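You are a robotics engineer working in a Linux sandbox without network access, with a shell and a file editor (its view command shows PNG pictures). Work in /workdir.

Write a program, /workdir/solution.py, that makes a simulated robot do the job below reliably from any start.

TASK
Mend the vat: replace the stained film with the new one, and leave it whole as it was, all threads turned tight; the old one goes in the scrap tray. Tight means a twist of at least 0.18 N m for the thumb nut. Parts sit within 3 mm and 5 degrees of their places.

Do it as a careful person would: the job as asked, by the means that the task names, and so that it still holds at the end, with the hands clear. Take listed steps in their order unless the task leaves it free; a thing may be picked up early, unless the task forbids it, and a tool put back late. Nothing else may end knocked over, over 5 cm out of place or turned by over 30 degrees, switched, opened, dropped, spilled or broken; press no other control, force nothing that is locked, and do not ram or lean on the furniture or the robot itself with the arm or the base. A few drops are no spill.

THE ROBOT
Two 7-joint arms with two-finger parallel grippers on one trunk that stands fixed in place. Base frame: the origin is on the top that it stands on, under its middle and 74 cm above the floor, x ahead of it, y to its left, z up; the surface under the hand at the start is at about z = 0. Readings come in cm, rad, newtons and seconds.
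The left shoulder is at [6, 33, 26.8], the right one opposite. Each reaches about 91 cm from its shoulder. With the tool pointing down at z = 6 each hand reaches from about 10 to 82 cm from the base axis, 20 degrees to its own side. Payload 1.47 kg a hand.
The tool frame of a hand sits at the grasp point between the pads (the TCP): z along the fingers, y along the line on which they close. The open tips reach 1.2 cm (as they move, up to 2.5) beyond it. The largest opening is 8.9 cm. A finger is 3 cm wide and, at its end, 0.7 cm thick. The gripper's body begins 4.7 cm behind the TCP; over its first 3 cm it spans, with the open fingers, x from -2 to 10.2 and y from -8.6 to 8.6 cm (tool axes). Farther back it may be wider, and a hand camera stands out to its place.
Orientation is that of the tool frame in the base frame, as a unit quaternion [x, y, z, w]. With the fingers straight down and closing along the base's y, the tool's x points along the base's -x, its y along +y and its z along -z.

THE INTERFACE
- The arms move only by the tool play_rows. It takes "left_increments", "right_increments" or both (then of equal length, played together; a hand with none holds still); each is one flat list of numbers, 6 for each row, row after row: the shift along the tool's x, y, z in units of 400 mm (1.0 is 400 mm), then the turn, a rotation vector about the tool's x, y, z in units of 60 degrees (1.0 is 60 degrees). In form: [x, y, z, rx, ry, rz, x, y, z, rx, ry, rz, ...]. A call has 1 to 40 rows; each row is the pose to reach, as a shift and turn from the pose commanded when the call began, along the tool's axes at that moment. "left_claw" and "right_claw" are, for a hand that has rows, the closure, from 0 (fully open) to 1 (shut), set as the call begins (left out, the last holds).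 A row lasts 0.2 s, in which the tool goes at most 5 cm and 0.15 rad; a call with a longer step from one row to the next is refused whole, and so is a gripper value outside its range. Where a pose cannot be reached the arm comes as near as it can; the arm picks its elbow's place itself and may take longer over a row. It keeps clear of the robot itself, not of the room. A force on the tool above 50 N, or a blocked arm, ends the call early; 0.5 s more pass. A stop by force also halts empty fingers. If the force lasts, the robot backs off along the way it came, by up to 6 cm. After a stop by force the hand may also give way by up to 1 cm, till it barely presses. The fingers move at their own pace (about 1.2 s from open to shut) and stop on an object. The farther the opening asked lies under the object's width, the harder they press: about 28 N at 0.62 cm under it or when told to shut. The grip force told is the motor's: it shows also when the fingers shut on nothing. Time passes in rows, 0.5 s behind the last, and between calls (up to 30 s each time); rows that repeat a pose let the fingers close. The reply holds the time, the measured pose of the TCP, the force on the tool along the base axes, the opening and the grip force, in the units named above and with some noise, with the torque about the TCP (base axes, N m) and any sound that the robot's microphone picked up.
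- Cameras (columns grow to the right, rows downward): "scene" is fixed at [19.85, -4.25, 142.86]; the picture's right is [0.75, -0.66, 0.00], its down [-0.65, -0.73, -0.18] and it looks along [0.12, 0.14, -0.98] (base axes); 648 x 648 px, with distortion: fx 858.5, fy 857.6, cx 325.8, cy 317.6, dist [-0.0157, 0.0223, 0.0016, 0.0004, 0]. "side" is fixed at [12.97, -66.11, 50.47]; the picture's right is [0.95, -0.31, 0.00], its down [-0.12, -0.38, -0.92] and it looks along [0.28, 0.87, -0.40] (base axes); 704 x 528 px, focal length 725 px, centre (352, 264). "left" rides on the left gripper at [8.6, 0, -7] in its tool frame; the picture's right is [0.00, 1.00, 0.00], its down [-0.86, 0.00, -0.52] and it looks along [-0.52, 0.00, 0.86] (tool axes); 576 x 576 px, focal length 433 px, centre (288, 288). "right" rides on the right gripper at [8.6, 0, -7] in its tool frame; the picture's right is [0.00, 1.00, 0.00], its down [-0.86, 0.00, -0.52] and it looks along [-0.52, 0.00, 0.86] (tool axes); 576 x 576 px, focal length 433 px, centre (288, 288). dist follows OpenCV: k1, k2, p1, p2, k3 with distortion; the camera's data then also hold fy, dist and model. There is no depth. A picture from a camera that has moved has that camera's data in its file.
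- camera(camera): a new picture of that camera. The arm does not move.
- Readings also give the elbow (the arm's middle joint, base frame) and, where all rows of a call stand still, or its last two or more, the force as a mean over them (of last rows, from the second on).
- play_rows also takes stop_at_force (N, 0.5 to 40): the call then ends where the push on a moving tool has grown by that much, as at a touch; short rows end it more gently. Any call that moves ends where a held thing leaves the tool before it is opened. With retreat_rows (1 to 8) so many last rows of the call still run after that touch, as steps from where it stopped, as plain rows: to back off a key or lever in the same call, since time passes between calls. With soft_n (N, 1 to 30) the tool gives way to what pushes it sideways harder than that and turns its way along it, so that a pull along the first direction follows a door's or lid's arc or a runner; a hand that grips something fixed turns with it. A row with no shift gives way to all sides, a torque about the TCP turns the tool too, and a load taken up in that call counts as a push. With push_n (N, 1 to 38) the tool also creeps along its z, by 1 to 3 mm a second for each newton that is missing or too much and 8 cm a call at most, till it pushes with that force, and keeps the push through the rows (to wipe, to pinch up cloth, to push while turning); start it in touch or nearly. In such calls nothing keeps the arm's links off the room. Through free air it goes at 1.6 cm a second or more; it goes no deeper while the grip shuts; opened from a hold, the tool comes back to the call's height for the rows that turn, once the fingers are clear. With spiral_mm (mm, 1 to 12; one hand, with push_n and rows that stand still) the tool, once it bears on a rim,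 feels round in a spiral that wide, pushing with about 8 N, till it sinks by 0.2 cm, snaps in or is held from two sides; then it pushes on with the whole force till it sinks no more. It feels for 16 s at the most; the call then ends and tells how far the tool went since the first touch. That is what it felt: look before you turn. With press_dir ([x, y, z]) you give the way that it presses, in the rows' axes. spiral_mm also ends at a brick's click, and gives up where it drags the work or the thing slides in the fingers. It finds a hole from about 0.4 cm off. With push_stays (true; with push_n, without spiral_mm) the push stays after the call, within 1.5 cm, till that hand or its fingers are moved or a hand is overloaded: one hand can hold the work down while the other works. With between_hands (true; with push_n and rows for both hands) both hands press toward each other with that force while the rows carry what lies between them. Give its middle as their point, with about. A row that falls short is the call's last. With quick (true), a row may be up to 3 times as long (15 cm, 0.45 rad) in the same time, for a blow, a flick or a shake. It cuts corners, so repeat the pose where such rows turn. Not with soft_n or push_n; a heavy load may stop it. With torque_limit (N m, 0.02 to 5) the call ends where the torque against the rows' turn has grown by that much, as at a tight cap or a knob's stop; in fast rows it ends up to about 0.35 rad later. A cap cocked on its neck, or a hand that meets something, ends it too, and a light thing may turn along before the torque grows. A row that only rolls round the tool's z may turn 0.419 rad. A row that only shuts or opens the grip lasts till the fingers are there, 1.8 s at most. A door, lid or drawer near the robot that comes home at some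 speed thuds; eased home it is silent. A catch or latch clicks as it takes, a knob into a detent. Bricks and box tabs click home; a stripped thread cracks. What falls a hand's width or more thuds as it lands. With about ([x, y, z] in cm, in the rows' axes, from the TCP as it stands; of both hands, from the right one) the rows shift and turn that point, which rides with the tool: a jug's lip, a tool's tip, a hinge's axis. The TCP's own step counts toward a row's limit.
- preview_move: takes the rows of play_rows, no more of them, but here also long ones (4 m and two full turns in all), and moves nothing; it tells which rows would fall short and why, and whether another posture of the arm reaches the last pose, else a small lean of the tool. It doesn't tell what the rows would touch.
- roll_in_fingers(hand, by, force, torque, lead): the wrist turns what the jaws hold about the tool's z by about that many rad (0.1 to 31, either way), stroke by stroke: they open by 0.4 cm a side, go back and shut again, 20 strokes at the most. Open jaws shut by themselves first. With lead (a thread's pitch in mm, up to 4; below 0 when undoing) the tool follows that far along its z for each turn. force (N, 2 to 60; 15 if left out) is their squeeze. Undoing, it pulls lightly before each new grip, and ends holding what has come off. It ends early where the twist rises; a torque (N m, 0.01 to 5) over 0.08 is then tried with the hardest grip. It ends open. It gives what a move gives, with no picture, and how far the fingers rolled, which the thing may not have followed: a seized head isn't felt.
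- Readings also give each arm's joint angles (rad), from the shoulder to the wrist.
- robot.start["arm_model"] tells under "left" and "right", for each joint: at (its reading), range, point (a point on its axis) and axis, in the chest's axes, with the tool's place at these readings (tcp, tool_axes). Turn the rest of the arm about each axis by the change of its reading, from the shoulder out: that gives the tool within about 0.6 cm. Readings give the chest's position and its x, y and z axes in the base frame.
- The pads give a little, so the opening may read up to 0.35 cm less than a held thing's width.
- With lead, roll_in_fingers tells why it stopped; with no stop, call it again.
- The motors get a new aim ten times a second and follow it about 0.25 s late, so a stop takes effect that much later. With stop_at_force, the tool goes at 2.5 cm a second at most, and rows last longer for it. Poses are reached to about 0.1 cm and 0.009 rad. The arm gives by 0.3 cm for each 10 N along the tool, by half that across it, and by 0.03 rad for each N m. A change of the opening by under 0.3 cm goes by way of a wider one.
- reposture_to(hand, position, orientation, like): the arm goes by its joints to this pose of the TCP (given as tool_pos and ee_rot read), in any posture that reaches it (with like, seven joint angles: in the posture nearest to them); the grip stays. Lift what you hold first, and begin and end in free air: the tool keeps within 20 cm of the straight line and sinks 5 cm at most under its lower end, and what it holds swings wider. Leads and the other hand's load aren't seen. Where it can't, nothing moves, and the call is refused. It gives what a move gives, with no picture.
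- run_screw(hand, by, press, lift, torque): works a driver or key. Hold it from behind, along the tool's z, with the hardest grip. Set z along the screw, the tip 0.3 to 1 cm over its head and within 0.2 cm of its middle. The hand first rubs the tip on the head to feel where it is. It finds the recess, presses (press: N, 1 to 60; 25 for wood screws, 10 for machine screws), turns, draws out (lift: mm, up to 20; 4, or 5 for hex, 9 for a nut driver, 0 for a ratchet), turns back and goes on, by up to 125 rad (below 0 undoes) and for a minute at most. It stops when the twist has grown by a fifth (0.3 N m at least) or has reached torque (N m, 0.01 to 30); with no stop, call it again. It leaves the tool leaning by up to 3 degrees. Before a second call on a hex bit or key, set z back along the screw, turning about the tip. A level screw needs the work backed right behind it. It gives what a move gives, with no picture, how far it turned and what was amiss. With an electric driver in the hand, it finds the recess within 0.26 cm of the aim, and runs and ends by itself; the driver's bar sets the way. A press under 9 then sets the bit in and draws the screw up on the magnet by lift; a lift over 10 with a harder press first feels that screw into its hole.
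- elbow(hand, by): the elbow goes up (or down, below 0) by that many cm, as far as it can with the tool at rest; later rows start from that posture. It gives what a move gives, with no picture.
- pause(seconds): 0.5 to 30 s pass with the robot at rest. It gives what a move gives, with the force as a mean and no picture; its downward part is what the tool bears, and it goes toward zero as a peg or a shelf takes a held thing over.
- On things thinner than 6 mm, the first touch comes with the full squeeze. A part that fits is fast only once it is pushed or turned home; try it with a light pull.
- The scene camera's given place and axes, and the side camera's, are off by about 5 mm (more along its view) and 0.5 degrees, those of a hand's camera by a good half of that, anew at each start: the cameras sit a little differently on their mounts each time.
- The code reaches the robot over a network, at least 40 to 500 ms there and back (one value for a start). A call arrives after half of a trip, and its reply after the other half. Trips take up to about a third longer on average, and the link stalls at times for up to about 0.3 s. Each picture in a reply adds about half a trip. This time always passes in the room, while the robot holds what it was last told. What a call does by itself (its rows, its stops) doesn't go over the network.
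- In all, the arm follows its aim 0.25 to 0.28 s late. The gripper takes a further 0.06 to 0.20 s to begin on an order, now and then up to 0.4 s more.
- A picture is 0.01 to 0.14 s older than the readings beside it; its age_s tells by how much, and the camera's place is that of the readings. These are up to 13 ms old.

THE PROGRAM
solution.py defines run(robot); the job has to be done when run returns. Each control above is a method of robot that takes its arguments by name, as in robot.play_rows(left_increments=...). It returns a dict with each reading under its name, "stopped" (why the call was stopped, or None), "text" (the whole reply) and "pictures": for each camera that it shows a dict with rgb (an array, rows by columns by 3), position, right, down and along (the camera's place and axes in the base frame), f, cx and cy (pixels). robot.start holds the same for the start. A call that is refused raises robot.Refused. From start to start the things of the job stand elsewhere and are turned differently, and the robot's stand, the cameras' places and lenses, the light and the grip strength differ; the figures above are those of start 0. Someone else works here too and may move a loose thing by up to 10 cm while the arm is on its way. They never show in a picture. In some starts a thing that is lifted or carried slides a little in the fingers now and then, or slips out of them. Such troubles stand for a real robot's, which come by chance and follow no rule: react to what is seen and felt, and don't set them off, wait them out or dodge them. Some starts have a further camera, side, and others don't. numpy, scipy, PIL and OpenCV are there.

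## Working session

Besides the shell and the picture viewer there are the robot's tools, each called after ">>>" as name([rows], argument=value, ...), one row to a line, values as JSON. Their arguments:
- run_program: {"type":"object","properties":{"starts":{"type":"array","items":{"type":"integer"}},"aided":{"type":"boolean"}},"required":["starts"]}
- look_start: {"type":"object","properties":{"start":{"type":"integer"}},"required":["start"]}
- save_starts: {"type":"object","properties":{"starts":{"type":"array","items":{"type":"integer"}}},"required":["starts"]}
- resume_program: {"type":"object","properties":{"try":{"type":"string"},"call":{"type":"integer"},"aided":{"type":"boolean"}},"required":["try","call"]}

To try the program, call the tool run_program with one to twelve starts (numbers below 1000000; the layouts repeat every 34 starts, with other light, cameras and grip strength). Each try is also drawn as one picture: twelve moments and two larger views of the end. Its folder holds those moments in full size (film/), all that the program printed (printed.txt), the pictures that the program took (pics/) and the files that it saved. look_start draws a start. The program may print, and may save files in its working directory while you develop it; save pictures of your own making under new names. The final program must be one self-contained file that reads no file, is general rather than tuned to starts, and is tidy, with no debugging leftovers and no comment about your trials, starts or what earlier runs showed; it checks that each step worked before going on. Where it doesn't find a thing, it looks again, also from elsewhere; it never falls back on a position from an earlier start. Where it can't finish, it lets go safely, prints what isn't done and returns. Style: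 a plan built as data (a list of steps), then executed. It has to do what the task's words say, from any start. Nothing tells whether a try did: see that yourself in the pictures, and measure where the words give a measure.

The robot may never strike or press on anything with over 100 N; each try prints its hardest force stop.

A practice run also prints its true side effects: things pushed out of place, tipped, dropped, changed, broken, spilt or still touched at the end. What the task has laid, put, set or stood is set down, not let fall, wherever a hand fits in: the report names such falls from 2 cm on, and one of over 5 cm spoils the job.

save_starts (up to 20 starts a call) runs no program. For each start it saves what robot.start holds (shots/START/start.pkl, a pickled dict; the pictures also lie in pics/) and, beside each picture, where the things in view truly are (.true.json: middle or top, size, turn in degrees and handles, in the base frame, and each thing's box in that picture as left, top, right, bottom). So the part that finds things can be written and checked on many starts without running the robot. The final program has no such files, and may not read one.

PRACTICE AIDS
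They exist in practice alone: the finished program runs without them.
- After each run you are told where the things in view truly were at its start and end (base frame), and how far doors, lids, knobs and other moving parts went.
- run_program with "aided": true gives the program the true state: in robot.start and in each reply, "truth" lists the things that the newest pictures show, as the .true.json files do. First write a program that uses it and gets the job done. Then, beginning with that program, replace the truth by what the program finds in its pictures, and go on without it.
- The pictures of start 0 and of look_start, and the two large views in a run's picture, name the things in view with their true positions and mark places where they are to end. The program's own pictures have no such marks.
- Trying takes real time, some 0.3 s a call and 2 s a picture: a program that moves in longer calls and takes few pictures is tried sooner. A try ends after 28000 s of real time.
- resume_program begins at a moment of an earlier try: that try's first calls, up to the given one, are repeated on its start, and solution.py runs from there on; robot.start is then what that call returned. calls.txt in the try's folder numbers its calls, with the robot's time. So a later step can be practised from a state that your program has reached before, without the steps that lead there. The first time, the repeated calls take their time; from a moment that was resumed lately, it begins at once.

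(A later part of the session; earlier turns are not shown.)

```bash
cd /workdir && cat src/c_vision.py src/d_room.py
```

```text
# ---------------------------------------------------------------- seeing

Fit = namedtuple("Fit", "pose matched seen coloured")


def colour_masks(rgb):
    """For each colour of the things, and for the bare table, how well each pixel shows it, from 0 to 1."""
    image = cv2.GaussianBlur(rgb.astype(np.float32), (0, 0), 0.8)
    pixels = image[::4, ::4].reshape(-1, 3)
    plain = pixels[(np.ptp(pixels, axis=1) < 0.3 * pixels.max(axis=1)) & (pixels.min(axis=1) > 60)]
    table = np.median(plain if len(plain) > 200 else pixels, axis=0) + 1
    r, g, b = np.moveaxis(image / table, 2, 0)
    level = np.maximum(np.maximum(r, g), b)
    scale = level + 0.08

    def ramp(value, low, high):
        return np.clip((value - low) / (high - low), 0, 1)

    chroma = (level - np.minimum(np.minimum(r, g), b)) / scale
    warm = ramp(g / (r + 1e-3), 0.5, 0.62) * ramp((g - b) / scale, 0.04, 0.1) * ramp((r - g) / scale, 0.02, 0.06)
    soft = cv2.GaussianBlur(np.log(level + 0.1), (0, 0), 1.2)
    slope = np.hypot(*np.gradient(soft))
    return {
        "table": ramp(-slope, -0.022, -0.012) * ramp(-chroma, -0.12, -0.08) * ramp(level, 0.45, 0.55),
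        "blue": ramp((b - r) / scale, 0.15, 0.3) * ramp((b - g) / scale, 0.06, 0.14),
        "red": ramp((r - np.maximum(g, b)) / scale, 0.25, 0.42),
        "green": ramp((g - np.maximum(r, b)) / scale, 0.08, 0.18),
        "brown": warm * ramp(chroma, 0.12, 0.2),
        "brass": warm * ramp((g - b) / scale, 0.25, 0.4),
        "black": ramp(-level, -0.68, -0.55) * ramp(-chroma, -0.32, -0.2),
        "grey": ramp(level, 0.35, 0.5) * ramp(-chroma, -0.22, -0.14),
    }


class View:
    """One picture, with the pose of its camera and of the fingers. Veils let edges through, but not colours."""

    def __init__(self, picture, mount=None, tool=None, opening=None, veils=()):
        self.rgb = np.asarray(picture["rgb"])[:, :, :3]
        self.image = cv2.GaussianBlur(self.rgb.astype(np.float32), (0, 0), 0.7)
        axes = np.column_stack([picture[key] for key in ("right", "down", "along")])
        self.given = pose(picture["position"], Rotation.from_matrix(axes).as_rotvec())
        self.camera = self.given if mount is None else self.given @ mount
        self.focal = np.array([picture["f"], picture.get("fy", picture["f"])], float)
        self.centre = np.array([picture["cx"], picture["cy"]], float) - 0.5
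        self.dist = np.array(picture.get("dist", np.zeros(5)), float)
        self.veils = veils
        self.fingers = [] if tool is None else [(tool, finger_boxes(opening))]
        self.colours = colour_masks(self.rgb)

    @property
    def eye(self):
        return self.camera[:3, 3]

    def project(self, points):
        """Pixels of these points; those behind the camera or far beside it go far out of the picture."""
        local = apply(inverse(self.camera), points)
        xy = local[..., :2] / np.maximum(local[..., 2:], 1e-3)
        x, y = np.moveaxis(np.clip(xy, -1.5, 1.5), -1, 0)
        k1, k2, p1, p2, k3 = self.dist
        r2 = x * x + y * y
        gain = 1 + r2 * (k1 + r2 * (k2 + r2 * k3))
        bent = np.stack([x * gain + 2 * p1 * x * y + p2 * (r2 + 2 * x * x),
                         y * gain + p1 * (r2 + 2 * y * y) + 2 * p2 * x * y], axis=-1)
        return np.where(((r2 < 2) & (local[..., 2] > 1))[..., None], bent * self.focal + self.centre, -1e4)

    def locate(self, pixel, z):
        """The point at height z that shows at this pixel."""
        x, y = cv2.undistortPoints(((pixel - self.centre) / self.focal)[None, None], np.eye(3), self.dist)[0, 0]
        ray = self.camera[:3, :3] @ (x, y, 1)
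        return self.eye + ray * (z - self.eye[2]) / min(ray[2], -1e-3)

    def inside(self, pixels, border=4):
        size = np.array(self.rgb.shape[1::-1])
        return np.all((pixels > border) & (pixels < size - 1 - border), axis=-1)

    def visible(self, points, solids=()):
        """Which points lie in the picture and behind none of the solids, given as (pose, boxes)."""
        clear = self.inside(self.project(points))
        for T, boxes in itertools.chain(solids, self.fingers):
            back = inverse(T)
            eye = apply(back, self.eye)
            ray = apply(back, points[clear]) - eye
            ray = np.where(np.abs(ray) < 1e-9, 1e-9, ray)[:, None]
            middle, half = boxes[:, :3] - eye, boxes[:, 3:] - np.minimum(boxes[:, 3:] / 2, 0.06)
            a, b = (middle - half) / ray, (middle + half) / ray
            enter, leave = np.minimum(a, b).max(axis=2), np.maximum(a, b).min(axis=2)
            clear[clear] = ~np.any((enter < leave) & (enter < 1) & (leave > 0), axis=1)
        return clear

    def sample(self, image, pixels):
        pixels = pixels.astype(np.float32)
        return cv2.remap(image, pixels[..., 0], pixels[..., 1], cv2.INTER_LINEAR)

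    def shades(self, colour, points, solids=()):
        """How well each of the visible ones among these points shows the colour."""
        points = points[self.visible(points, [*solids, *self.veils])]
        return self.sample(self.colours[colour], self.project(points)[None])[0] if len(points) else np.zeros(0)

    def match_edges(self, shape, T, solids, reach):
        """For the visible edge points: the point, its normal in the picture, the distance in pixels
        to the nearest picture edge within reach, and the strength of that edge (0 where there is none)."""
        edges = shape.outline(apply(inverse(T), self.eye))
        points, directions = apply(T, edges[:, :3]), edges[:, 3:] @ T[:3, :3].T
        shown = self.visible(points, [(T, shape.boxes), *solids])
        points, directions = points[shown], directions[shown]
        if not len(points):
            return points, np.zeros((0, 2)), np.zeros(0), np.zeros(0)
        pixels = self.project(points)
        along = self.project(points + 0.01 * directions) - pixels
        along /= np.linalg.norm(along, axis=1, keepdims=True) + 1e-12
        normals = along[:, ::-1] * (1, -1)
        steps = np.arange(-reach - 1, reach + 1.01, 0.5)
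        across = pixels[:, None] + steps[None, :, None] * normals[:, None]
        profile = sum(self.sample(self.image, across + k * along[:, None]) for k in (-1.5, 0, 1.5)) / 3
        slope = np.linalg.norm(profile[:, 2:] - profile[:, :-2], axis=2)
        left, here, right = slope[:, :-2], slope[:, 1:-1], slope[:, 2:]
        steps = steps[2:-2]
        peaks = (here >= left) & (here > right) & (here > 4)
        appeal = peaks * np.minimum(here, 40) * np.exp(-0.5 * (steps / (0.6 * reach)) ** 2)
        rows, best = np.arange(len(points)), appeal.argmax(axis=1)
        left, here, right = left[rows, best], here[rows, best], right[rows, best]
        offsets = steps[best] + 0.25 * (left - right) / np.minimum(left - 2 * here + right, -1e-6)
        found = peaks[rows, best]
        return points, normals, np.where(found, offsets, 0), found * np.minimum(here / 25, 1)

    def edge_rows(self, shape, T, solids, reach):
        """Weighted least-squares rows that tie the thing's pose (columns 0 to 5) and the camera's
        mount (columns 6 to 11) to the picture's edges (column 12)."""
        points, normals, offsets, strength = self.match_edges(shape, T, solids, reach)
        local = apply(inverse(self.camera), points)
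        pull = normals * self.focal / local[:, 2:]
        pull = np.column_stack([pull, -np.sum(pull * local[:, :2], axis=1) / local[:, 2]])
        in_base = pull @ self.camera[:3, :3].T
        rows = np.hstack([in_base, np.cross(points - T[:3, 3], in_base), -pull, -np.cross(local, pull),
                          offsets[:, None]])
        weights = strength / (1 + (offsets / (0.3 * reach)) ** 2)
        return rows * np.sqrt(weights)[:, None]


LYING = np.array([3, 3, 1e-3, 1e-4, 1e-4, 0.3])
LOOSE = np.array([3, 3, 1.0, 0.15, 0.15, 0.3])
MOUNT_SPREAD = np.array([0.3, 0.3, 0.4, 0.006, 0.006, 0.006])
REACHES = (10, 8, 6, 4, 3, 2, 2, 2)


def nudged(T, step):
    """The pose shifted by step[:3] and turned about its own origin by step[3:]."""
    return pose(T[:3, 3] + step[:3], step[3:]) @ pose(-T[:3, 3]) @ T


def step_between(A, B):
    """The step that nudges pose A to pose B."""
    return np.concatenate([B[:3, 3] - A[:3, 3], turn_of(B @ inverse(A))])


def judge(views, shape, T, solids):
    """The share of the visible edges that the pictures show, their number, and how well the colours show."""
    slack = shape.roughness * views[0].focal[0] / np.linalg.norm(T[:3, 3] - views[0].eye)
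    matches = [view.match_edges(shape, T, solids, 2 + slack) for view in views]
    good = np.concatenate([(strength > 0) & (np.abs(offsets) < 1.2 + slack) for _, _, offsets, strength in matches])
    solids = [(T, shape.boxes), *solids]
    shades = np.concatenate([view.shades(colour, apply(T, points), solids)
                             for colour, points in shape.skins for view in views])
    return Fit(T, good.sum() / (len(good) + 5), len(good), (shades.sum() + 1.4) / (len(shades) + 2))


def fit_shape(views, shape, guess, solids=(), spread=LYING, reaches=REACHES, axes=np.eye(3)):
    """The pose near the guess at which the shape's edges lie on those of the pictures.
    `spread` tells how far each shift and turn, along `axes`, may be expected to be from the guess."""
    T = guess
    prior = np.kron(np.eye(2), axes.T) / np.asarray(spread)[:, None]
    for reach in reaches:
        rows = np.vstack([view.edge_rows(shape, T, solids, reach) for view in views])
        A = np.vstack([rows[:, :6], prior])
        b = np.concatenate([rows[:, 12], -prior @ step_between(guess, T)])
        T = nudged(T, np.linalg.lstsq(A, b, rcond=None)[0])
    return judge(views, shape, T, solids)


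def best_fit(views, shape, guesses, solids=(), spread=LYING, axes=np.eye(3), enough=0.72):
    """The fit from the first guess that matches well enough, or else the best one."""
    fits = []
    for guess in guesses:
        fits.append(fit_shape(views, shape, guess, solids, spread, axes=axes))
        if fits[-1].matched > enough:
            break
    return max(fits, key=lambda fit: merit(fit, shape))


def fit_mount(views, shape, poses):
    """How the hand camera sits on its mount, and the pose of a shape that stood still on the table.
    `poses` tells where each of the views shows the shape if the camera sits as given."""
    T, mount = at_height(levelled(poses[0]), 0), np.zeros(6)
    start, prior = T, np.diag(1 / np.concatenate([[3, 3, 0.1, 1e-3, 1e-3, 0.3], MOUNT_SPREAD]))
    for reach in (3, 6, 4, 3, 2, 2, 2):
        blocks = [view.edge_rows(shape, seen, (), reach) for view, seen in zip(views, poses)]
        for rows, seen in zip(blocks, poses):
            rows[:, 12] += rows[:, :6] @ step_between(T, seen)
        rows = np.vstack(blocks)
        so_far = np.concatenate([step_between(start, T), mount])
        step = np.linalg.lstsq(np.vstack([rows[:, :12], prior]), np.concatenate([rows[:, 12], -prior @ so_far]),
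                               rcond=None)[0]
        T, mount = nudged(T, step[:6]), mount + step[6:]
        poses = [T] * len(views)
        for view in views:
            view.camera = view.given @ pose(mount[:3], mount[3:])
    return pose(mount[:3], mount[3:]), T


def grid(low, high, cell):
    """Points on the table, indexed by x and y."""
    x, y = np.meshgrid(np.arange(low[0], high[0], cell), np.arange(low[1], high[1], cell), indexing="ij")
    return np.stack([x, y, 0 * x], axis=-1)


def gather(layer, offsets, weights, border):
    """For each cell of a padded layer, the weighted mean of the layer at these offsets from it."""
    rows, columns = np.array(layer.shape) - 2 * border
    total = np.zeros((rows, columns), np.float32)
    for (i, j), weight in zip(np.round(offsets[:, :2]).astype(int) + border, weights / len(offsets)):
        cv2.scaleAdd(layer[i:i + rows, j:j + columns], float(weight), total, total)
    return total


def propose(view, shape, z, solids, count=3, cell=0.25):
    """Level poses at height z for which the picture shows something like the shape's top face."""
    coarse = grid((-4, -76), (68, 76), 4 * cell) + (z + shape.top) * UP
    shown = view.visible(coarse.reshape(-1, 3), solids).reshape(coarse.shape[:2])
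    if shown.sum() < 20:
        return []
    i, j, rows, columns = cv2.boundingRect(shown.T.astype(np.uint8))
    shown = np.kron(shown[i:i + rows, j:j + columns], np.ones((4, 4)))
    points = coarse[i, j] + grid((0, 0), np.array(shown.shape) * cell, cell)
    pixels = view.project(points)
    border = int(np.linalg.norm(shape.half) / cell) + 5

    def layer(values):
        return np.pad(cv2.GaussianBlur((values * shown).astype(np.float32), (0, 0), 0.8), border)

    gx, gy = np.gradient(view.sample(view.image, pixels), axis=(0, 1))
    xx, xy, yy = [np.sum(a * b, axis=2) for a, b in ((gx, gx), (gx, gy), (gy, gy))]
    weight = view.inside(pixels) / (xx + yy + 60)
    cosine, sine = layer((xx - yy) * weight), layer(2 * xy * weight)
    skins = {}
    for colour, skin in shape.skins:
        above = skin[0, 2] - shape.top
        if above > -0.1:
            shades = layer(view.sample(view.colours[colour], view.project(points + above * UP)))
            skins.setdefault(colour, []).append((shades, skin[::1 + len(skin) // 30]))
    face = shape.edges[(np.abs(shape.edges[:, 2] - shape.top) < 0.1) & (shape.edges[:, 5] == 0)]
    face = face[::1 + len(face) // 90]
    yaws = np.radians(np.arange(0, 180, 3)) if shape.half[0] > shape.half[1] else [0.0]
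    scores = []
    for yaw in yaws:
        turn = flat(0, 0, 0, yaw)
        edge, twice = apply(turn, face[:, :3]) / cell, 2 * (yaw + np.arctan2(face[:, 4], face[:, 3]))
        score = gather(cosine, edge, -np.cos(twice), border) + gather(sine, edge, -np.sin(twice), border)
        for alike in skins.values():
            score *= 0.05 + np.mean([gather(shades, apply(turn, skin) / cell, np.ones(len(skin)), border)
                                     for shades, skin in alike], axis=0)
        scores.append(score)
    best, which = np.max(scores, axis=0), np.argmax(scores, axis=0)
    found, least = [], max(0.01, 0.4 * best.max())
    while len(found) < count and best.max() > least:
        at = np.unravel_index(best.argmax(), best.shape)
        found.append(flat(*points[at][:2], z, yaws[which[at]]))
        best[np.linalg.norm(points - points[at], axis=2) < 0.5 * shape.half[1]] = 0
    return found


def propose_fallen(view, shape, z, solids, allowed):
    """Fallen poses on a floor at height z that suit a patch of brass in the picture."""
    _, _, stats, centres = cv2.connectedComponentsWithStats((view.colours["brass"] > 0.5).astype(np.uint8))
    found = []
    for pixel, rest in itertools.product(centres[1:][stats[1:, cv2.CC_STAT_AREA] > 30], shape.falls):
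        x, y, height = apply(rest, UP)
        place = view.locate(pixel, z + height)
        poses = [flat(*place[:2], z, yaw) @ pose((-x, -y, 0)) @ rest for yaw in np.radians(range(0, 360, 24))]
        fits = [judge([view], shape, T, solids) for T in poses if allowed(T)]
        found += [fit.pose for fit in sorted(fits, key=lambda fit: -fit.coloured)[:2] if fit.coloured > 0.4]
    return found


def merit(fit, shape):
    """How surely a fit shows the shape, from 0 to 1."""
    return fit.matched * fit.coloured * min(1.0, fit.seen / (0.2 * len(shape.edges)))


def rank(fit, shape):
    """The merit of a fit, with a little more for one that accounts for more of the picture."""
    return merit(fit, shape) + 0.2 * fit.seen / len(shape.edges)


def polish(view, shape, fit, solids, spread):
    """The fit, or a better one that is reached by starting again a little beside it."""
    steps = [sign * 0.45 * axis for axis, free in zip(np.eye(6)[:3], spread) if free > 0.1 for sign in (1, -1)]
    while fit.matched < 0.8:
        fits = (fit_shape([view], shape, nudged(fit.pose, step), solids, spread) for step in steps)
        better = next((other for other in fits if merit(other, shape) > merit(fit, shape) + 0.04), None)
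        if better is None:
            break
        fit = better
    return fit


def search(views, shape, heights, solids=(), spread=LYING, allowed=lambda T: True):
    """The best fit of the shape at any allowed pose in one of the pictures, or None."""
    fits = []
    for view, z in itertools.product(views, heights):
        guesses = propose(view, shape, z, solids) + propose_fallen(view, shape, z, solids, allowed)
        fits += [(view, fit_shape([view], shape, guess, solids, spread)) for guess in guesses if allowed(guess)]
    best = sorted(fits, key=lambda pair: -rank(pair[1], shape))[:2]
    fits = [polish(view, shape, fit, solids, spread) for view, fit in best if fit.coloured > 0.4]
    return max(fits, key=lambda fit: rank(fit, shape), default=None)
# ---------------------------------------------------------------- what is where

FLOOR_LOW, FLOOR_HIGH, FLOOR_CELL = (-10, -76), (70, 76), 0.5
FLOOR = grid(FLOOR_LOW, FLOOR_HIGH, FLOOR_CELL)


def on_floor(layer, points):
    """The values that a map of the table has under these points."""
    cells = np.round((points[..., :2] - FLOOR_LOW) / FLOOR_CELL).astype(int)
    cells = np.clip(cells, 0, np.array(layer.shape) - 1)
    return layer[cells[..., 0], cells[..., 1]]


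def footprint(T, block, margin):
    """The cells of the table within the margin of a box at this pose."""
    outline = (apply(T, corners(block[None]))[:, :2] - FLOOR_LOW) / FLOOR_CELL
    outline = cv2.convexHull(np.round(outline[:, ::-1] * 16).astype(np.int32))
    cells = np.zeros(FLOOR.shape[:2], np.uint8)
    cv2.fillConvexPoly(cells, outline, 1, shift=4)
    cv2.polylines(cells, [outline], True, 1, max(1, int(2 * margin / FLOOR_CELL)), shift=4)
    return cells > 0


class Room:
    """The poses of the things at rest, the parts in the pile on the foot, and a map of the bare table."""

    def __init__(self):
        self.pile = ["foot", "stained film", "seal", "wall", *NUTS]
        self.poses = {}
        self.bare = np.zeros(FLOOR.shape[:2], bool)
        self.clutter = np.zeros(FLOOR.shape[:2])

    def unit(self, name):
        """The name under which a part is looked for: the pile goes by its foot."""
        return "foot" if name in self.pile else name

    def shape(self, unit):
        return pile_shape(self.pile) if unit == "foot" else SHAPES[unit]

    def seat(self, name):
        return self.poses["foot"] @ pose(SEATS[name])

    def pose(self, name):
        return self.seat(name) if name in self.pile else self.poses[name]

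    def resting(self, without=()):
        names = [name for name in SHAPES if self.unit(name) in self.poses]
        return [name for name in names if name not in without]

    def members(self, unit):
        return list(self.pile) if unit == "foot" else [unit]

    def solids(self, without=()):
        return [(self.pose(name), SHAPES[name].boxes) for name in self.resting(without)]

    def note(self, unit, T):
        """Records a pose; of those in which the thing looks the same, the nearest to its last one is kept."""
        if unit in self.poses and (on_head(T) or not fallen(T)):
            T = max(like_poses(unit, T), key=lambda like: like[:3, 0] @ self.poses[unit][:3, 0])
        self.poses[unit] = T

    def twin_at(self, name, T):
        """Whether a nut at this pose would have its knob where the other nut has."""
        knobs = [apply(self.pose(other), KNOB_MIDDLE * UP) for other in self.resting([name]) if other in NUTS]
        return name in NUTS and any(np.linalg.norm((apply(T, KNOB_MIDDLE * UP) - knob)[:2]) < 2 for knob in knobs)

    def floors(self):
        """What a dropped nut may come to rest on, other than the table, as poses and boxes."""
        floors = [(self.pose(name), MEMBRANE) for name in self.resting() if "film" in name]
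        floors += [(self.seat(name), box((-0.6, -0.6, 0), (0.6, 0.6, THREAD_TOP - NUT_SEAT))) for name in NUTS]
        return floors + [(self.poses["tray"], SHAPES["tray"].boxes[0])]

    def floor_under(self, T):
        """The height of the floor under this pose."""
        return max([0] + [floor[2, 3] + 2 * block[5] for floor, block in self.floors()
                          if np.all(np.abs(inverse(floor) @ T)[:2, 3] < block[3:5])])

    def take(self, name):
        if name in self.pile:
            self.pile.remove(name)
        self.poses.pop(name, None)

    def add_to_pile(self, name):
        self.poses.pop(name, None)
        self.pile.append(name)

    def read_floor(self, views):
        """Maps the bare table. Whatever else is not a known thing is clutter that may rise away from its rim."""
        known = [(self.pose(name), SHAPES[name].bounds(1.3)[None]) for name in self.resting()]
        points = FLOOR.reshape(-1, 3)
        seen, busy = np.zeros_like(self.bare), np.zeros_like(self.bare)
        for view in views:
            plain = view.sample(cv2.erode(view.colours["table"], np.ones((5, 5))), view.project(FLOOR)) > 0.3
            fingers = [(tool, boxes + (0, 0, 0, 0.7, 0.7, 0.7)) for tool, boxes in view.fingers]
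            seen |= view.visible(points, fingers).reshape(seen.shape)
            busy |= view.visible(points, known + fingers).reshape(seen.shape) & ~plain
        labels, _ = ndimage.label(seen & ~ndimage.binary_dilation(busy, iterations=2))
        table = np.isin(labels, [on_floor(labels, T[:3, 3]) for T in self.poses.values()]) & (labels > 0)
        self.bare = ndimage.binary_dilation(table, iterations=2)
        depth = ndimage.distance_transform_edt(~self.bare & (FLOOR[..., 0] > 14)) * FLOOR_CELL
        self.clutter = np.where(depth > 1, np.minimum(1.5 + 1.5 * depth, 20), 0)

    def heights(self, margin, without=()):
        """For each cell of the table, the height of the tallest thing within the margin."""
        heights = ndimage.maximum_filter(self.clutter, 1 + 2 * int(margin / FLOOR_CELL))
        for name in self.resting(without):
            T, shape = self.pose(name), SHAPES[name]
            posts = [box((x - radius, -radius, low), (x + radius, radius, high)) for x, radius, low, high in shape.posts]
            for block in [*shape.boxes, *posts]:
                top = apply(T, corners(block[None]))[:, 2].max()
                heights = np.maximum(heights, top * footprint(T, block, margin))
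        return heights

    def spare_room(self, booked, without=()):
        """For each cell of the table, the distance to the nearest place that is not bare or is booked."""
        free = self.bare.copy()
        for name, T in [*booked.items(), *((name, self.pose(name)) for name in self.resting(without))]:
            free &= ~footprint(T, SHAPES[name].bounds(0), 0)
        return ndimage.distance_transform_edt(free) * FLOOR_CELL
```

```bash
cd /workdir && cat e14.py dbg.py mk.sh lg.sh ed.py; ls runs | tail -5; ls runs/027*
```

```text
# nuts off, dropped, stood up, on, tightened
def drop(job, name, where, z, pitch):
    h, _ = job.fetch(name, like_poses(name, where))
    tool = pointing_down((*where[:2, 3], z + 4.8), bearing(where[:3, 3] - h.base) + 1.0, pitch)
    travel(h, job.room, tool)
    h.set_opening(4.5); h.set_opening(1.0)
    job.recover()
def drops(job, name, k):
    rng = np.random.default_rng(k + int(job.home[0, 3] * 100))
    spots = [s for s in itertools.islice(free_spots(job.room, name, job.room.poses['foot'][:3, 3] + (5, 0, 0), {}), 16) if job.active.distance(s) > 25]
    where = spots[rng.integers(len(spots))]
    if job.active.load is None and not fallen(job.room.pose(name)) and k not in _DONE:
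        _DONE.append(k)
        drop(job, name, where, 4.0, rng.uniform(0.1, 0.6))
_DONE = []
PLAN = PLAN[:4] + [s for k in range(4) for s in (('drop', drops, (NUTS[k % 2], k)), ('stand', Job.stand_up, (NUTS[k % 2],)))] + PLAN[11:15]
# ---- development only
import pickle as _pk
_N = [0]
_LOG = open('log.txt', 'w')
def _fmt(w):
    if isinstance(w, Fit): return '%s m%.2f n%d c%.2f' % (_fmt(w.pose), w.matched, w.seen, w.coloured)
    if isinstance(w, dict): return '{' + ', '.join(k + ' ' + _fmt(v) for k, v in w.items()) + '}'
    if isinstance(w, np.ndarray) and w.shape == (4, 4): return '<%.2f %.2f %.2f y%.1f t%.1f>' % (*w[:3, 3], np.degrees(yaw_of(w)), np.degrees(tilt_of(w)))
    if isinstance(w, np.ndarray) and w.shape == (6,): return '(%.2f %.2f %.2f | %.2f %.2f %.2f)' % (*w[:3], *np.degrees(w[3:]))
    if isinstance(w, (np.ndarray, list, tuple)): return str(np.round(np.array(w, float), 3).tolist())
    if isinstance(w, float): return '%.2f' % w
    return str(w)
def note(*words):
    _LOG.write(' '.join(_fmt(w) for w in words) + '\n'); _LOG.flush()
def _dlook(self):
    r = self.robot.camera(camera=self.name); pic = r["pictures"][self.name]
    _N[0] += 1
    tr = r.get('truth')
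    _pk.dump(dict(pic=pic, p=self.reading('tool_pos'), q=self.reading('ee_rot'), op=self.opening, truth=tr, mount=self.mount, hand=self.name, load=self.load, grip=self.grip, poses=dict(_J[0].room.poses) if _J else None, pile=list(_J[0].room.pile) if _J else None), open('%02d_%s.pkl' % (_N[0], self.name), 'wb'))
    note('  [pic %d %s]' % (_N[0], self.name), '' if not tr else '; '.join('%s %s y%d%s' % (t['name'].replace('vat ', '').replace(' frame', '').replace('thumb ', '').replace(' film', '').replace('scrap ', ''), ' '.join('%.1f' % c for c in t['centre'][:2] + t['foot_top_z'][:1]), t['yaw'], ' t%d' % t['tilt'] if t['tilt'] else '') for t in tr if 'centre' in t and t['name'] in ('vat foot', 'thumb nut', 'vat wall', 'seal frame', 'stained film', 'new film', 'scrap tray')))
    return View(pic, self.mount, self.pose, self.opening, [(self.pose @ self.grip, MEMBRANE[None])] if self.load == "new film" else [])
Hand.look = _dlook
_J = []
_init = Job.__init__
def _dinit(self, robot): _init(self, robot); _J.append(self)
Job.__init__ = _dinit
_call = Hand.call
def _dcall(self, control, **a):
    s = _call(self, control, **a); r = self.readings; n = self.name; T = self.pose
    opts = ' '.join('%s=%s' % (k.replace(n + '_', '').replace('stop_at_', ''), round(v, 2) if isinstance(v, float) else v) for k, v in a.items() if not k.endswith('increments') and k not in ('hand', 'orientation', 'like'))
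    snd = [l for l in r['text'].split('\n') if not l.startswith(('left_', 'right_', 'chest', 't:', 'stopped', 'left joints', 'right joints'))]
    note('    %6.1f %s %s%d %s p %s psi %.2f tilt %.1f F %s T %s op %.2f/%d J %s %s %s' % (r['t'], n[0], control[:4], len(a.get(n + '_increments', [])) // 6, opts, r[n + '_tool_pos'], np.degrees(wrap(side_of(T))), 180 - np.degrees(tilt_of(T)), r[n + '_ft_force'], r[n + '_torque'], self.opening, r[n + '_gripper_force'], np.round(r[n + '_joint angles'], 1)[[0, 2, 6]].tolist(), 'STOP ' + s if s else '', snd or ''))
    return s
Hand.call = _dcall
#!/bin/bash
# ./mk.sh            -> final build ; ./mk.sh dbg.py [eN.py] -> development build
python3 - "$@" <<'P'
import glob,sys
parts=[open(f).read().strip('\n') for f in sorted(glob.glob('/workdir/src/[a-z]_*.py'))+['/workdir/'+a for a in sys.argv[1:]]]
open('/workdir/solution.py','w').write('\n\n\n'.join(parts)+'\n')
P
python3 -m py_compile /workdir/solution.py
#!/bin/bash
# lg.sh DIR from to : compact log (TR=1 keeps the truth)
awk -v a="$2" -v b="$3" 'BEGIN{on=(a=="")} {if(a!="" && $0 ~ a) on=1; if(on && b!="" && $0 ~ b && seen) exit; if(on){print; seen=1}}' $1/log.txt | sed -E 's/STOP stopped in row ([0-9]+) \((right|left) hand\): the force on the tool changed.*/TOUCH r\1/; s/ +$//; s/^ +//; s/, /,/g' | if [ -z "$TR" ]; then sed -E 's/^(\[pic [0-9]+ [a-z]+\]).*/\1/'; else cat; fi | cut -c1-${W:-230}
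import os,re
os.chdir('/workdir')
def sub(f,a,b,n=1):
    f=f if '.' in f else [os.path.join('src',x) for x in os.listdir('src') if x.startswith(f+'_')][0]
    s=open(f).read(); assert s.count(a)>=1,(f,a); open(f,'w').write(s.replace(a,b) if n==0 else s.replace(a,b,n))
def meth(f,name,new):
    """replace a function or method (up to the next def/class/comment at the same or lower indent)"""
    f=[os.path.join('src',x) for x in os.listdir('src') if x.startswith(f+'_')][0]
    s=open(f).read(); m=re.search(r'^( *)def %s\('%name,s,re.M); assert m,name
    e=re.compile(r'\n+(?= {0,%d}[^ \n])'%len(m.group(1))).search(s,m.end()); end=e.start() if e else len(s.rstrip('\n'))
    new=new.strip('\n')
    open(f,'w').write(s[:m.start()]+new+s[end:] if new else s[:m.start()]+s[e.end():])
026_start9
027_start1
027_start12
027_start7
027_start9
runs/027_start1:
01_right.pkl
02_left.pkl
03_left.pkl
04_right.pkl
05_right.pkl
06_right.pkl
07_right.pkl
08_right.pkl
09_right.pkl
100_right.pkl
101_right.pkl
102_right.pkl
103_right.pkl
104_right.pkl
105_right.pkl
106_right.pkl
107_right.pkl
108_right.pkl
109_right.pkl
10_right.pkl
110_right.pkl
111_right.pkl
112_right.pkl
113_right.pkl
114_right.pkl
115_right.pkl
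116_right.pkl
117_right.pkl
118_right.pkl
119_right.pkl
11_right.pkl
120_right.pkl
121_right.pkl
122_right.pkl
123_right.pkl
124_right.pkl
125_right.pkl
126_right.pkl
127_right.pkl
128_right.pkl
129_right.pkl
12_right.pkl
130_right.pkl
131_right.pkl
132_right.pkl
133_right.pkl
134_right.pkl
135_right.pkl
136_right.pkl
137_right.pkl
138_right.pkl
139_right.pkl
13_right.pkl
140_right.pkl
141_right.pkl
142_right.pkl
143_right.pkl
144_right.pkl
145_right.pkl
146_right.pkl
147_right.pkl
148_right.pkl
149_right.pkl
14_right.pkl
150_right.pkl
151_right.pkl
152_right.pkl
153_right.pkl
154_right.pkl
155_right.pkl
156_right.pkl
157_right.pkl
158_right.pkl
159_right.pkl
15_right.pkl
160_right.pkl
161_right.pkl
162_right.pkl
163_right.pkl
164_right.pkl
165_right.pkl
166_right.pkl
167_right.pkl
168_right.pkl
169_right.pkl
16_right.pkl
170_right.pkl
171_right.pkl
172_right.pkl
173_right.pkl
174_right.pkl
175_right.pkl
176_right.pkl
177_right.pkl
178_right.pkl
179_right.pkl
17_right.pkl
180_right.pkl
181_right.pkl
182_right.pkl
183_right.pkl
184_right.pkl
185_right.pkl
186_right.pkl
187_right.pkl
188_right.pkl
189_right.pkl
18_right.pkl
190_right.pkl
191_right.pkl
192_right.pkl
193_right.pkl
194_right.pkl
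19_right.pkl
20_right.pkl
21_right.pkl
22_right.pkl
23_right.pkl
24_right.pkl
25_right.pkl
26_right.pkl
27_right.pkl
28_right.pkl
29_right.pkl
30_right.pkl
31_right.pkl
32_right.pkl
33_right.pkl
34_right.pkl
35_right.pkl
36_right.pkl
37_right.pkl
38_right.pkl
39_right.pkl
40_right.pkl
41_right.pkl
42_right.pkl
43_right.pkl
44_right.pkl
45_right.pkl
46_right.pkl
47_right.pkl
48_right.pkl
49_right.pkl
50_right.pkl
51_right.pkl
52_right.pkl
53_right.pkl
54_right.pkl
55_right.pkl
56_right.pkl
57_right.pkl
58_right.pkl
59_right.pkl
60_right.pkl
61_right.pkl
62_right.pkl
63_right.pkl
64_right.pkl
65_right.pkl
66_right.pkl
67_right.pkl
68_right.pkl
69_right.pkl
70_right.pkl
71_right.pkl
72_right.pkl
73_right.pkl
74_right.pkl
75_right.pkl
76_right.pkl
77_right.pkl
78_right.pkl
79_right.pkl
80_right.pkl
81_right.pkl
82_right.pkl
83_right.pkl
84_right.pkl
85_right.pkl
86_right.pkl
87_right.pkl
88_right.pkl
89_right.pkl
90_right.pkl
91_right.pkl
92_right.pkl
93_right.pkl
94_right.pkl
95_right.pkl
96_right.pkl
97_right.pkl
98_right.pkl
99_right.pkl
calls.txt
film
film.png
log.txt
pics
printed.txt
solution.py

runs/027_start12:
01_right.pkl
02_left.pkl
03_left.pkl
04_right.pkl
05_right.pkl
06_right.pkl
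07_right.pkl
08_right.pkl
09_right.pkl
100_right.pkl
101_right.pkl
102_right.pkl
103_right.pkl
104_right.pkl
105_right.pkl
106_right.pkl
107_right.pkl
108_right.pkl
109_right.pkl
10_right.pkl
110_right.pkl
111_right.pkl
112_right.pkl
113_right.pkl
114_right.pkl
115_right.pkl
116_right.pkl
117_right.pkl
118_right.pkl
119_right.pkl
11_right.pkl
120_right.pkl
121_right.pkl
122_right.pkl
123_right.pkl
124_right.pkl
125_right.pkl
126_right.pkl
127_right.pkl
128_right.pkl
129_right.pkl
12_right.pkl
130_right.pkl
131_right.pkl
132_right.pkl
133_right.pkl
134_right.pkl
135_right.pkl
136_right.pkl
13_right.pkl
14_right.pkl
15_right.pkl
16_right.pkl
17_right.pkl
18_right.pkl
19_right.pkl
20_right.pkl
21_right.pkl
22_right.pkl
23_right.pkl
24_right.pkl
25_right.pkl
26_right.pkl
27_right.pkl
28_right.pkl
29_right.pkl
30_right.pkl
31_right.pkl
32_right.pkl
33_right.pkl
34_right.pkl
35_right.pkl
36_right.pkl
37_right.pkl
38_right.pkl
39_right.pkl
40_right.pkl
41_right.pkl
42_right.pkl
43_right.pkl
44_right.pkl
45_right.pkl
46_right.pkl
47_right.pkl
48_right.pkl
49_right.pkl
50_right.pkl
51_right.pkl
52_right.pkl
53_right.pkl
54_right.pkl
55_right.pkl
56_right.pkl
57_right.pkl
58_right.pkl
59_right.pkl
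60_right.pkl
61_right.pkl
62_right.pkl
63_right.pkl
64_right.pkl
65_right.pkl
66_right.pkl
67_right.pkl
68_right.pkl
69_right.pkl
70_right.pkl
71_right.pkl
72_right.pkl
73_right.pkl
74_right.pkl
75_right.pkl
76_right.pkl
77_right.pkl
78_right.pkl
79_right.pkl
80_right.pkl
81_right.pkl
82_right.pkl
83_right.pkl
84_right.pkl
85_right.pkl
86_right.pkl
87_right.pkl
88_right.pkl
89_right.pkl
90_right.pkl
91_right.pkl
92_right.pkl
93_right.pkl
94_right.pkl
95_right.pkl
96_right.pkl
97_right.pkl
98_right.pkl
99_right.pkl
calls.txt
film
film.png
log.txt
pics
printed.txt
solution.py

runs/027_start7:
01_right.pkl
02_left.pkl
03_left.pkl
04_right.pkl
05_right.pkl
06_right.pkl
07_right.pkl
08_right.pkl
09_right.pkl
10_right.pkl
11_right.pkl
12_right.pkl
13_right.pkl
14_right.pkl
15_right.pkl
16_right.pkl
17_right.pkl
18_right.pkl
19_right.pkl
20_right.pkl
21_right.pkl
22_right.pkl
23_right.pkl
24_right.pkl
25_right.pkl
26_right.pkl
27_right.pkl
28_right.pkl
29_right.pkl
30_right.pkl
31_right.pkl
32_right.pkl
33_right.pkl
34_right.pkl
35_right.pkl
36_right.pkl
37_right.pkl
38_right.pkl
39_right.pkl
40_right.pkl
41_right.pkl
42_right.pkl
43_right.pkl
44_right.pkl
45_right.pkl
46_right.pkl
47_right.pkl
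48_right.pkl
49_right.pkl
50_right.pkl
51_right.pkl
52_right.pkl
53_right.pkl
54_right.pkl
55_right.pkl
56_right.pkl
57_right.pkl
58_right.pkl
59_right.pkl
60_right.pkl
61_right.pkl
62_right.pkl
63_right.pkl
64_right.pkl
65_right.pkl
calls.txt
film
film.png
log.txt
pics
printed.txt
solution.py

runs/027_start9:
01_right.pkl
02_left.pkl
03_left.pkl
04_right.pkl
05_right.pkl
06_right.pkl
07_right.pkl
08_right.pkl
09_right.pkl
10_right.pkl
11_right.pkl
12_right.pkl
13_right.pkl
14_right.pkl
15_right.pkl
16_right.pkl
17_right.pkl
18_right.pkl
19_right.pkl
20_right.pkl
21_right.pkl
22_right.pkl
23_right.pkl
24_right.pkl
25_right.pkl
26_right.pkl
27_right.pkl
28_right.pkl
29_right.pkl
30_right.pkl
31_right.pkl
32_right.pkl
33_right.pkl
34_right.pkl
35_right.pkl
36_right.pkl
37_right.pkl
38_right.pkl
39_right.pkl
40_right.pkl
41_right.pkl
42_right.pkl
43_right.pkl
44_right.pkl
45_right.pkl
46_right.pkl
47_right.pkl
48_right.pkl
49_right.pkl
50_right.pkl
51_right.pkl
52_right.pkl
53_right.pkl
54_right.pkl
55_right.pkl
56_right.pkl
57_right.pkl
58_right.pkl
59_right.pkl
60_right.pkl
61_right.pkl
62_right.pkl
63_right.pkl
64_right.pkl
65_right.pkl
66_right.pkl
67_right.pkl
68_right.pkl
69_right.pkl
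70_right.pkl
71_right.pkl
72_right.pkl
73_right.pkl
74_right.pkl
75_right.pkl
76_right.pkl
77_right.pkl
78_right.pkl
79_right.pkl
80_right.pkl
81_right.pkl
82_right.pkl
83_right.pkl
84_right.pkl
85_right.pkl
86_right.pkl
87_right.pkl
88_right.pkl
89_right.pkl
90_right.pkl
91_right.pkl
92_right.pkl
93_right.pkl
94_right.pkl
95_right.pkl
calls.txt
film
film.png
log.txt
pics
printed.txt
solution.py
```

```bash
cd /workdir && for s in 1 12 7 9; do echo == $s; grep -E "^STEP|TROUBLE|stand up|preview" runs/027_start$s/log.txt | cut -c1-260 | head -60; done | head -150
```

```text
== 1
STEP look over the table
STEP make room round the vat
STEP take off the first nut
STEP take off the second nut
STEP drop
STEP stand
STEP drop
TROUBLE the fingers did not close on the second nut
STEP stand
stand up <38.69 -16.11 3.50 y30.0 t180.0> [inf, inf, 83.308, 200.832] 128 67
TROUBLE the second nut has moved
stand up <31.86 -5.27 0.68 y18.1 t75.4> [5.025, 40.47, 83.15, inf] 128 65
preview right hand would fall short: row 6, 7, 8, 9, 10 (row 6: joint 1, 6 at its end (1 is at the shoulder); short by 1.4 cm and 0.087 rad; another posture of the arm reaches the last pose)
preview right hand would fall short: row 8, 9, 10, 11 (row 8: joint 1, 6 at its end (1 is at the shoulder); short by 0.9 cm and 0.035 rad; another posture of the arm reaches the last pose)
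preview right hand would fall short: row 5, 6, 7, 8, 9, 10, 11 (row 5: joint 1 at its end (1 is at the shoulder); short by 2.5 cm and 0.122 rad; another posture of the arm reaches the last pose)
preview right hand would fall short: row 3, 4, 5, 6, 7, 8, 9, 10, 11, 12 (row 3: joint 1 at its end (1 is at the shoulder); short by 0.5 cm and 0.017 rad; another posture of the arm reaches the last pose)
TROUBLE there is no clear way for the right hand
stand up <31.86 -5.27 0.68 y18.1 t75.4> [45.47, 43.211, 83.295, inf] 128 65
stand up <36.09 -12.65 0.68 y67.7 t75.4> [47.787, 40.725, 83.03, inf] 128 58
stand up <14.97 2.41 0.68 y67.3 t75.4> [4.954, 40.341, 98.672, inf] 128 62
preview right hand would fall short: row 6 (row 6: joint 5, 6 at its end (1 is at the shoulder); short by 0.6 cm and 0.017 rad; another posture of the arm reaches the last pose)
preview right hand would fall short: row 6, 7 (row 6: joint 5, 6 at its end (1 is at the shoulder); short by 0.6 cm and 0.052 rad; another posture of the arm reaches the last pose)
preview right hand would fall short: row 8, 9 (row 8: joint 6 at its end (1 is at the shoulder); short by 0.8 cm and 0.035 rad; another posture of the arm reaches the last pose)
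preview right hand would fall short: row 8, 9, 10 (row 8: joint 5, 6, 7 at its end (1 is at the shoulder); short by 0.7 cm and 0.017 rad; another posture of the arm reaches the last pose)
TROUBLE there is no clear way for the right hand
stand up <14.97 2.41 0.68 y67.3 t75.4> [55.782, 44.252, 98.818, inf] 128 59
stand up <30.90 -20.10 0.68 y44.5 t75.4> [4.883, 40.477, 83.633, inf] 128 68
STEP drop
STEP stand
stand up <33.55 -5.43 3.50 y108.0 t180.0> [inf, inf, 84.323, 201.181] 128 57
TROUBLE the first nut has moved
stand up <35.84 -16.71 0.68 y89.9 t75.4> [13.667, 41.206, 83.487, inf] 128 57
STEP drop
STEP stand
stand up <39.80 4.56 0.68 y-48.2 t75.4> [422.233, 45.319, 113.17, inf] 112 55
stand up <40.70 -16.88 0.68 y-157.4 t75.4> [50.963, 42.196, 132.336, inf] 112 48
stand up <40.76 -16.04 0.68 y-158.0 t75.4> [50.256, 42.229, 131.797, inf] 112 48
stand up <40.74 -15.98 0.68 y-157.9 t75.4> [50.202, 42.228, 131.724, inf] 112 51
TROUBLE the second nut does not stay upright
stand up <40.68 -15.90 0.68 y-157.4 t75.4> [50.119, 42.222, 131.573, inf] 112 51
stand up <40.74 -15.79 0.68 y-157.6 t75.4> [50.062, 42.276, 131.557, inf] 112 51
stand up <40.75 -13.94 0.68 y-157.6 t75.4> [48.511, 42.248, 130.171, inf] 112 47
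stand up <40.79 -16.88 0.68 y-157.1 t75.4> [51.018, 42.189, 132.358, inf] 112 48
TROUBLE the second nut does not stay upright
stand up <40.57 -15.91 0.68 y-157.8 t75.4> [50.054, 42.23, 121.187, inf] 112 48
stand up <40.69 -15.90 0.68 y-157.7 t75.4> [50.115, 42.228, 131.619, inf] 112 51
stand up <40.60 -15.86 0.68 y-157.5 t75.4> [50.037, 42.226, 131.5, inf] 112 51
stand up <40.64 -15.97 0.68 y-158.0 t75.4> [50.129, 42.232, 131.663, inf] 112 48
TROUBLE the second nut does not stay upright
stand up <40.71 -15.81 0.68 y-157.7 t75.4> [50.053, 42.278, 131.556, inf] 112 51
stand up <40.75 -13.88 0.68 y-157.6 t75.4> [48.469, 42.248, 130.127, inf] 112 47
stand up <40.59 -16.85 0.68 y-156.8 t75.4> [50.9, 42.188, 132.186, inf] 112 48
stand up <40.72 -15.80 0.68 y-156.9 t75.4> [50.086, 42.264, 131.486, inf] 112 51
TROUBLE the second nut does not stay upright
stand up <40.79 -13.75 0.68 y-157.3 t75.4> [48.394, 42.246, 130.031, inf] 112 47
stand up <40.73 -16.90 0.68 y-157.4 t75.4> [50.99, 42.195, 132.363, inf] 112 48
stand up <40.71 -15.95 0.68 y-157.5 t75.4> [50.179, 42.222, 131.648, inf] 112 51
stand up <40.65 -15.98 0.68 y-157.3 t75.4> [50.177, 42.219, 131.613, inf] 112 48
TROUBLE the second nut does not stay upright
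stand up <40.69 -15.85 0.68 y-157.4 t75.4> [50.088, 42.222, 131.542, inf] 112 51
== 12
STEP look over the table
STEP make room round the vat
STEP take off the first nut
STEP take off the second nut
STEP drop
STEP stand
stand up <46.56 -9.25 0.68 y-66.4 t75.4> [234.361, 41.747, 83.861, inf] 112 50
stand up <16.11 3.30 0.68 y68.3 t75.4> [5.063, 40.217, 90.586, inf] 112 56
STEP drop
STEP stand
stand up <51.40 0.32 3.50 y93.0 t180.0> [inf, inf, 88.361, 208.183] 96 54
TROUBLE the second nut has moved
stand up <31.37 -3.75 0.68 y69.7 t75.4> [5.582, 40.421, 82.675, inf] 96 49
preview right hand would fall short: row 9, 10 (row 9: joint 6 at its end (1 is at the shoulder); short by 1.6 cm and 0.087 rad; another posture of the arm reaches the last pose)
preview right hand would fall short: row 10, 11 (row 10: joint 6 at its end (1 is at the shoulder); short by 1.7 cm and 0.052 rad; another posture of the arm reaches the last pose)
preview right hand would fall short: row 9, 10, 11 (row 9: joint 5, 6 at its end (1 is at the shoulder); short by 0.8 cm and 0.035 rad; another posture of the arm reaches the last pose)
preview right hand would fall short: row 11, 12 (row 11: joint 6 at its end (1 is at the shoulder); short by 1.8 cm and 0.052 rad; another posture of the arm reaches the last pose)
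TROUBLE there is no clear way for the right hand
stand up <31.37 -3.75 0.68 y69.7 t75.4> [48.243, 42.882, 82.821, inf] 96 49
stand up <30.96 -3.13 0.68 y45.0 t75.4> [48.689, 42.661, 82.6, inf] 96 49
stand up <31.11 -2.99 0.68 y44.6 t75.4> [48.7, 42.726, 82.664, inf] 96 49
stand up <31.02 -2.92 0.68 y45.0 t75.4> [48.693, 42.737, 82.675, inf] 96 49
TROUBLE the second nut does not stay upright
stand up <31.01 -3.00 0.68 y44.8 t75.4> [48.695, 42.709, 82.647, inf] 96 49
stand up <31.07 -3.05 0.68 y45.2 t75.4> [48.688, 42.696, 82.634, inf] 96 49
stand up <30.92 -3.02 0.68 y45.9 t75.4> [48.675, 42.682, 82.62, inf] 96 49
stand up <30.97 -3.04 0.68 y44.9 t75.4> [48.693, 42.692, 82.631, inf] 96 49
TROUBLE the second nut does not stay upright
stand up <30.88 -3.01 0.68 y45.1 t75.4> [48.687, 42.687, 82.625, inf] 96 49
stand up <31.00 -3.05 0.68 y45.6 t75.4> [48.681, 42.683, 82.621, inf] 96 49
stand up <31.06 -2.96 0.68 y44.9 t75.4> [48.695, 42.726, 82.664, inf] 96 49
stand up <30.89 -3.10 0.68 y45.5 t75.4> [48.68, 42.657, 82.595, inf] 96 49
TROUBLE the second nut does not stay upright
stand up <31.01 -3.06 0.68 y44.5 t75.4> [48.699, 42.69, 82.628, inf] 96 49
stand up <31.06 -3.05 0.68 y45.1 t75.4> [48.69, 42.694, 82.633, inf] 96 49
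stand up <30.92 -2.90 0.68 y44.7 t75.4> [48.697, 42.733, 82.671, inf] 96 49
stand up <30.92 -3.06 0.68 y45.1 t75.4> [48.688, 42.676, 82.614, inf] 96 49
TROUBLE the second nut does not stay upright
stand up <31.09 -3.06 0.68 y44.9 t75.4> [48.694, 42.697, 82.636, inf] 96 49
stand up <31.02 -2.83 0.68 y44.5 t75.4> [48.704, 42.777, 82.715, inf] 96 49
stand up <30.94 -3.07 0.68 y45.4 t75.4> [48.682, 42.673, 82.611, inf] 96 49
stand up <30.82 -3.09 0.68 y45.5 t75.4> [48.679, 42.654, 82.593, inf] 96 49
TROUBLE the second nut does not stay upright
stand up <31.13 -3.03 0.68 y45.7 t75.4> [48.68, 42.705, 82.643, inf] 96 49
stand up <31.00 -3.01 0.68 y45.2 t75.4> [48.688, 42.701, 82.639, inf] 96 49
stand up <30.94 -2.90 0.68 y44.5 t75.4> [48.701, 42.737, 82.675, inf] 96 49
stand up <31.15 -3.10 0.68 y45.3 t75.4> [48.687, 42.687, 82.625, inf] 96 49
TROUBLE the second nut does not stay upright
== 7
STEP look over the table
STEP make room round the vat
STEP take off the first nut
STEP take off the second nut
STEP drop
STEP stand
stand up <33.54 -5.23 0.68 y123.2 t75.4> [25.874, 41.423, 84.044, inf] 80 24
STEP drop
preview right hand would fall short: row 7, 8, 9, 10, 11, 12, 13, 14 (row 7: the arm would meet the robot's body; short by 1.5 cm and 0.105 rad; another posture of the arm reaches the last pose)
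preview right hand would fall short: row 6, 7, 8, 9, 10, 11, 12, 13, 14, 15, 16 (row 6: the arm would meet the robot's body; short by 0.8 cm and 0.07 rad; another posture of the arm reaches the last pose)
STEP stand
stand up <41.55 -22.03 0.68 y133.5 t75.4> [7.542, 41.954, 84.443, inf] 80 36
STEP drop
STEP stand
stand up <38.01 7.01 1.08 y-87.1 t75.4> [7.497, 46.131, 112.033, inf] 48 11
STEP drop
STEP stand
stand up <29.01 -31.52 0.68 y97.0 t75.4> [8.564, 43.403, 85.547, inf] 80 28
preview right hand would fall short: row 17, 18, 19, 20, 21, 22, 23, 24, 25 (row 17: the arm would meet the robot's body; short by 0.2 cm and 0.087 rad; another posture of the arm reaches the last pose)
preview right hand would fall short: row 15, 16, 17, 18, 19, 20 (row 15: joint 2, 4 at its end (1 is at the shoulder); short by 0.3 cm and 0.07 rad; another posture of the arm reaches the last pose)
STEP screw on the first nut
STEP screw on the second nut
STEP tighten the second nut
STEP tighten the first nut
== 9
STEP look over the table
STEP make room round the vat
STEP take off the first nut
STEP take off the second nut
STEP drop
STEP stand
stand up <31.51 0.81 3.50 y109.5 t180.0> [inf, inf, 82.72, 200.271] 128 75
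TROUBLE the first nut has moved
stand up <40.33 -4.40 0.68 y69.4 t75.4> [10.325, 41.018, 83.601, inf] 128 68
preview right hand would fall short: row 7, 8, 9, 10 (row 7: joint 6 at its end (1 is at the shoulder); short by 0.6 cm and 0.035 rad; another posture of the arm reaches the last pose)
preview right hand would fall short: row 9, 10, 11 (row 9: joint 6 at its end (1 is at the shoulder); short by 2.5 cm and 0.087 rad; another posture of the arm reaches the last pose)
preview right hand would fall short: row 6, 7, 8, 9, 10, 11 (row 6: joint 6 at its end (1 is at the shoulder); short by 0.7 cm and 0.035 rad; another posture of the arm reaches the last pose)
preview right hand would fall short: row 11, 12, 13 (row 11: joint 6 at its end (1 is at the shoulder); short by 1.5 cm and 0.105 rad; another posture of the arm reaches the last pose)
TROUBLE there is no clear way for the right hand
```

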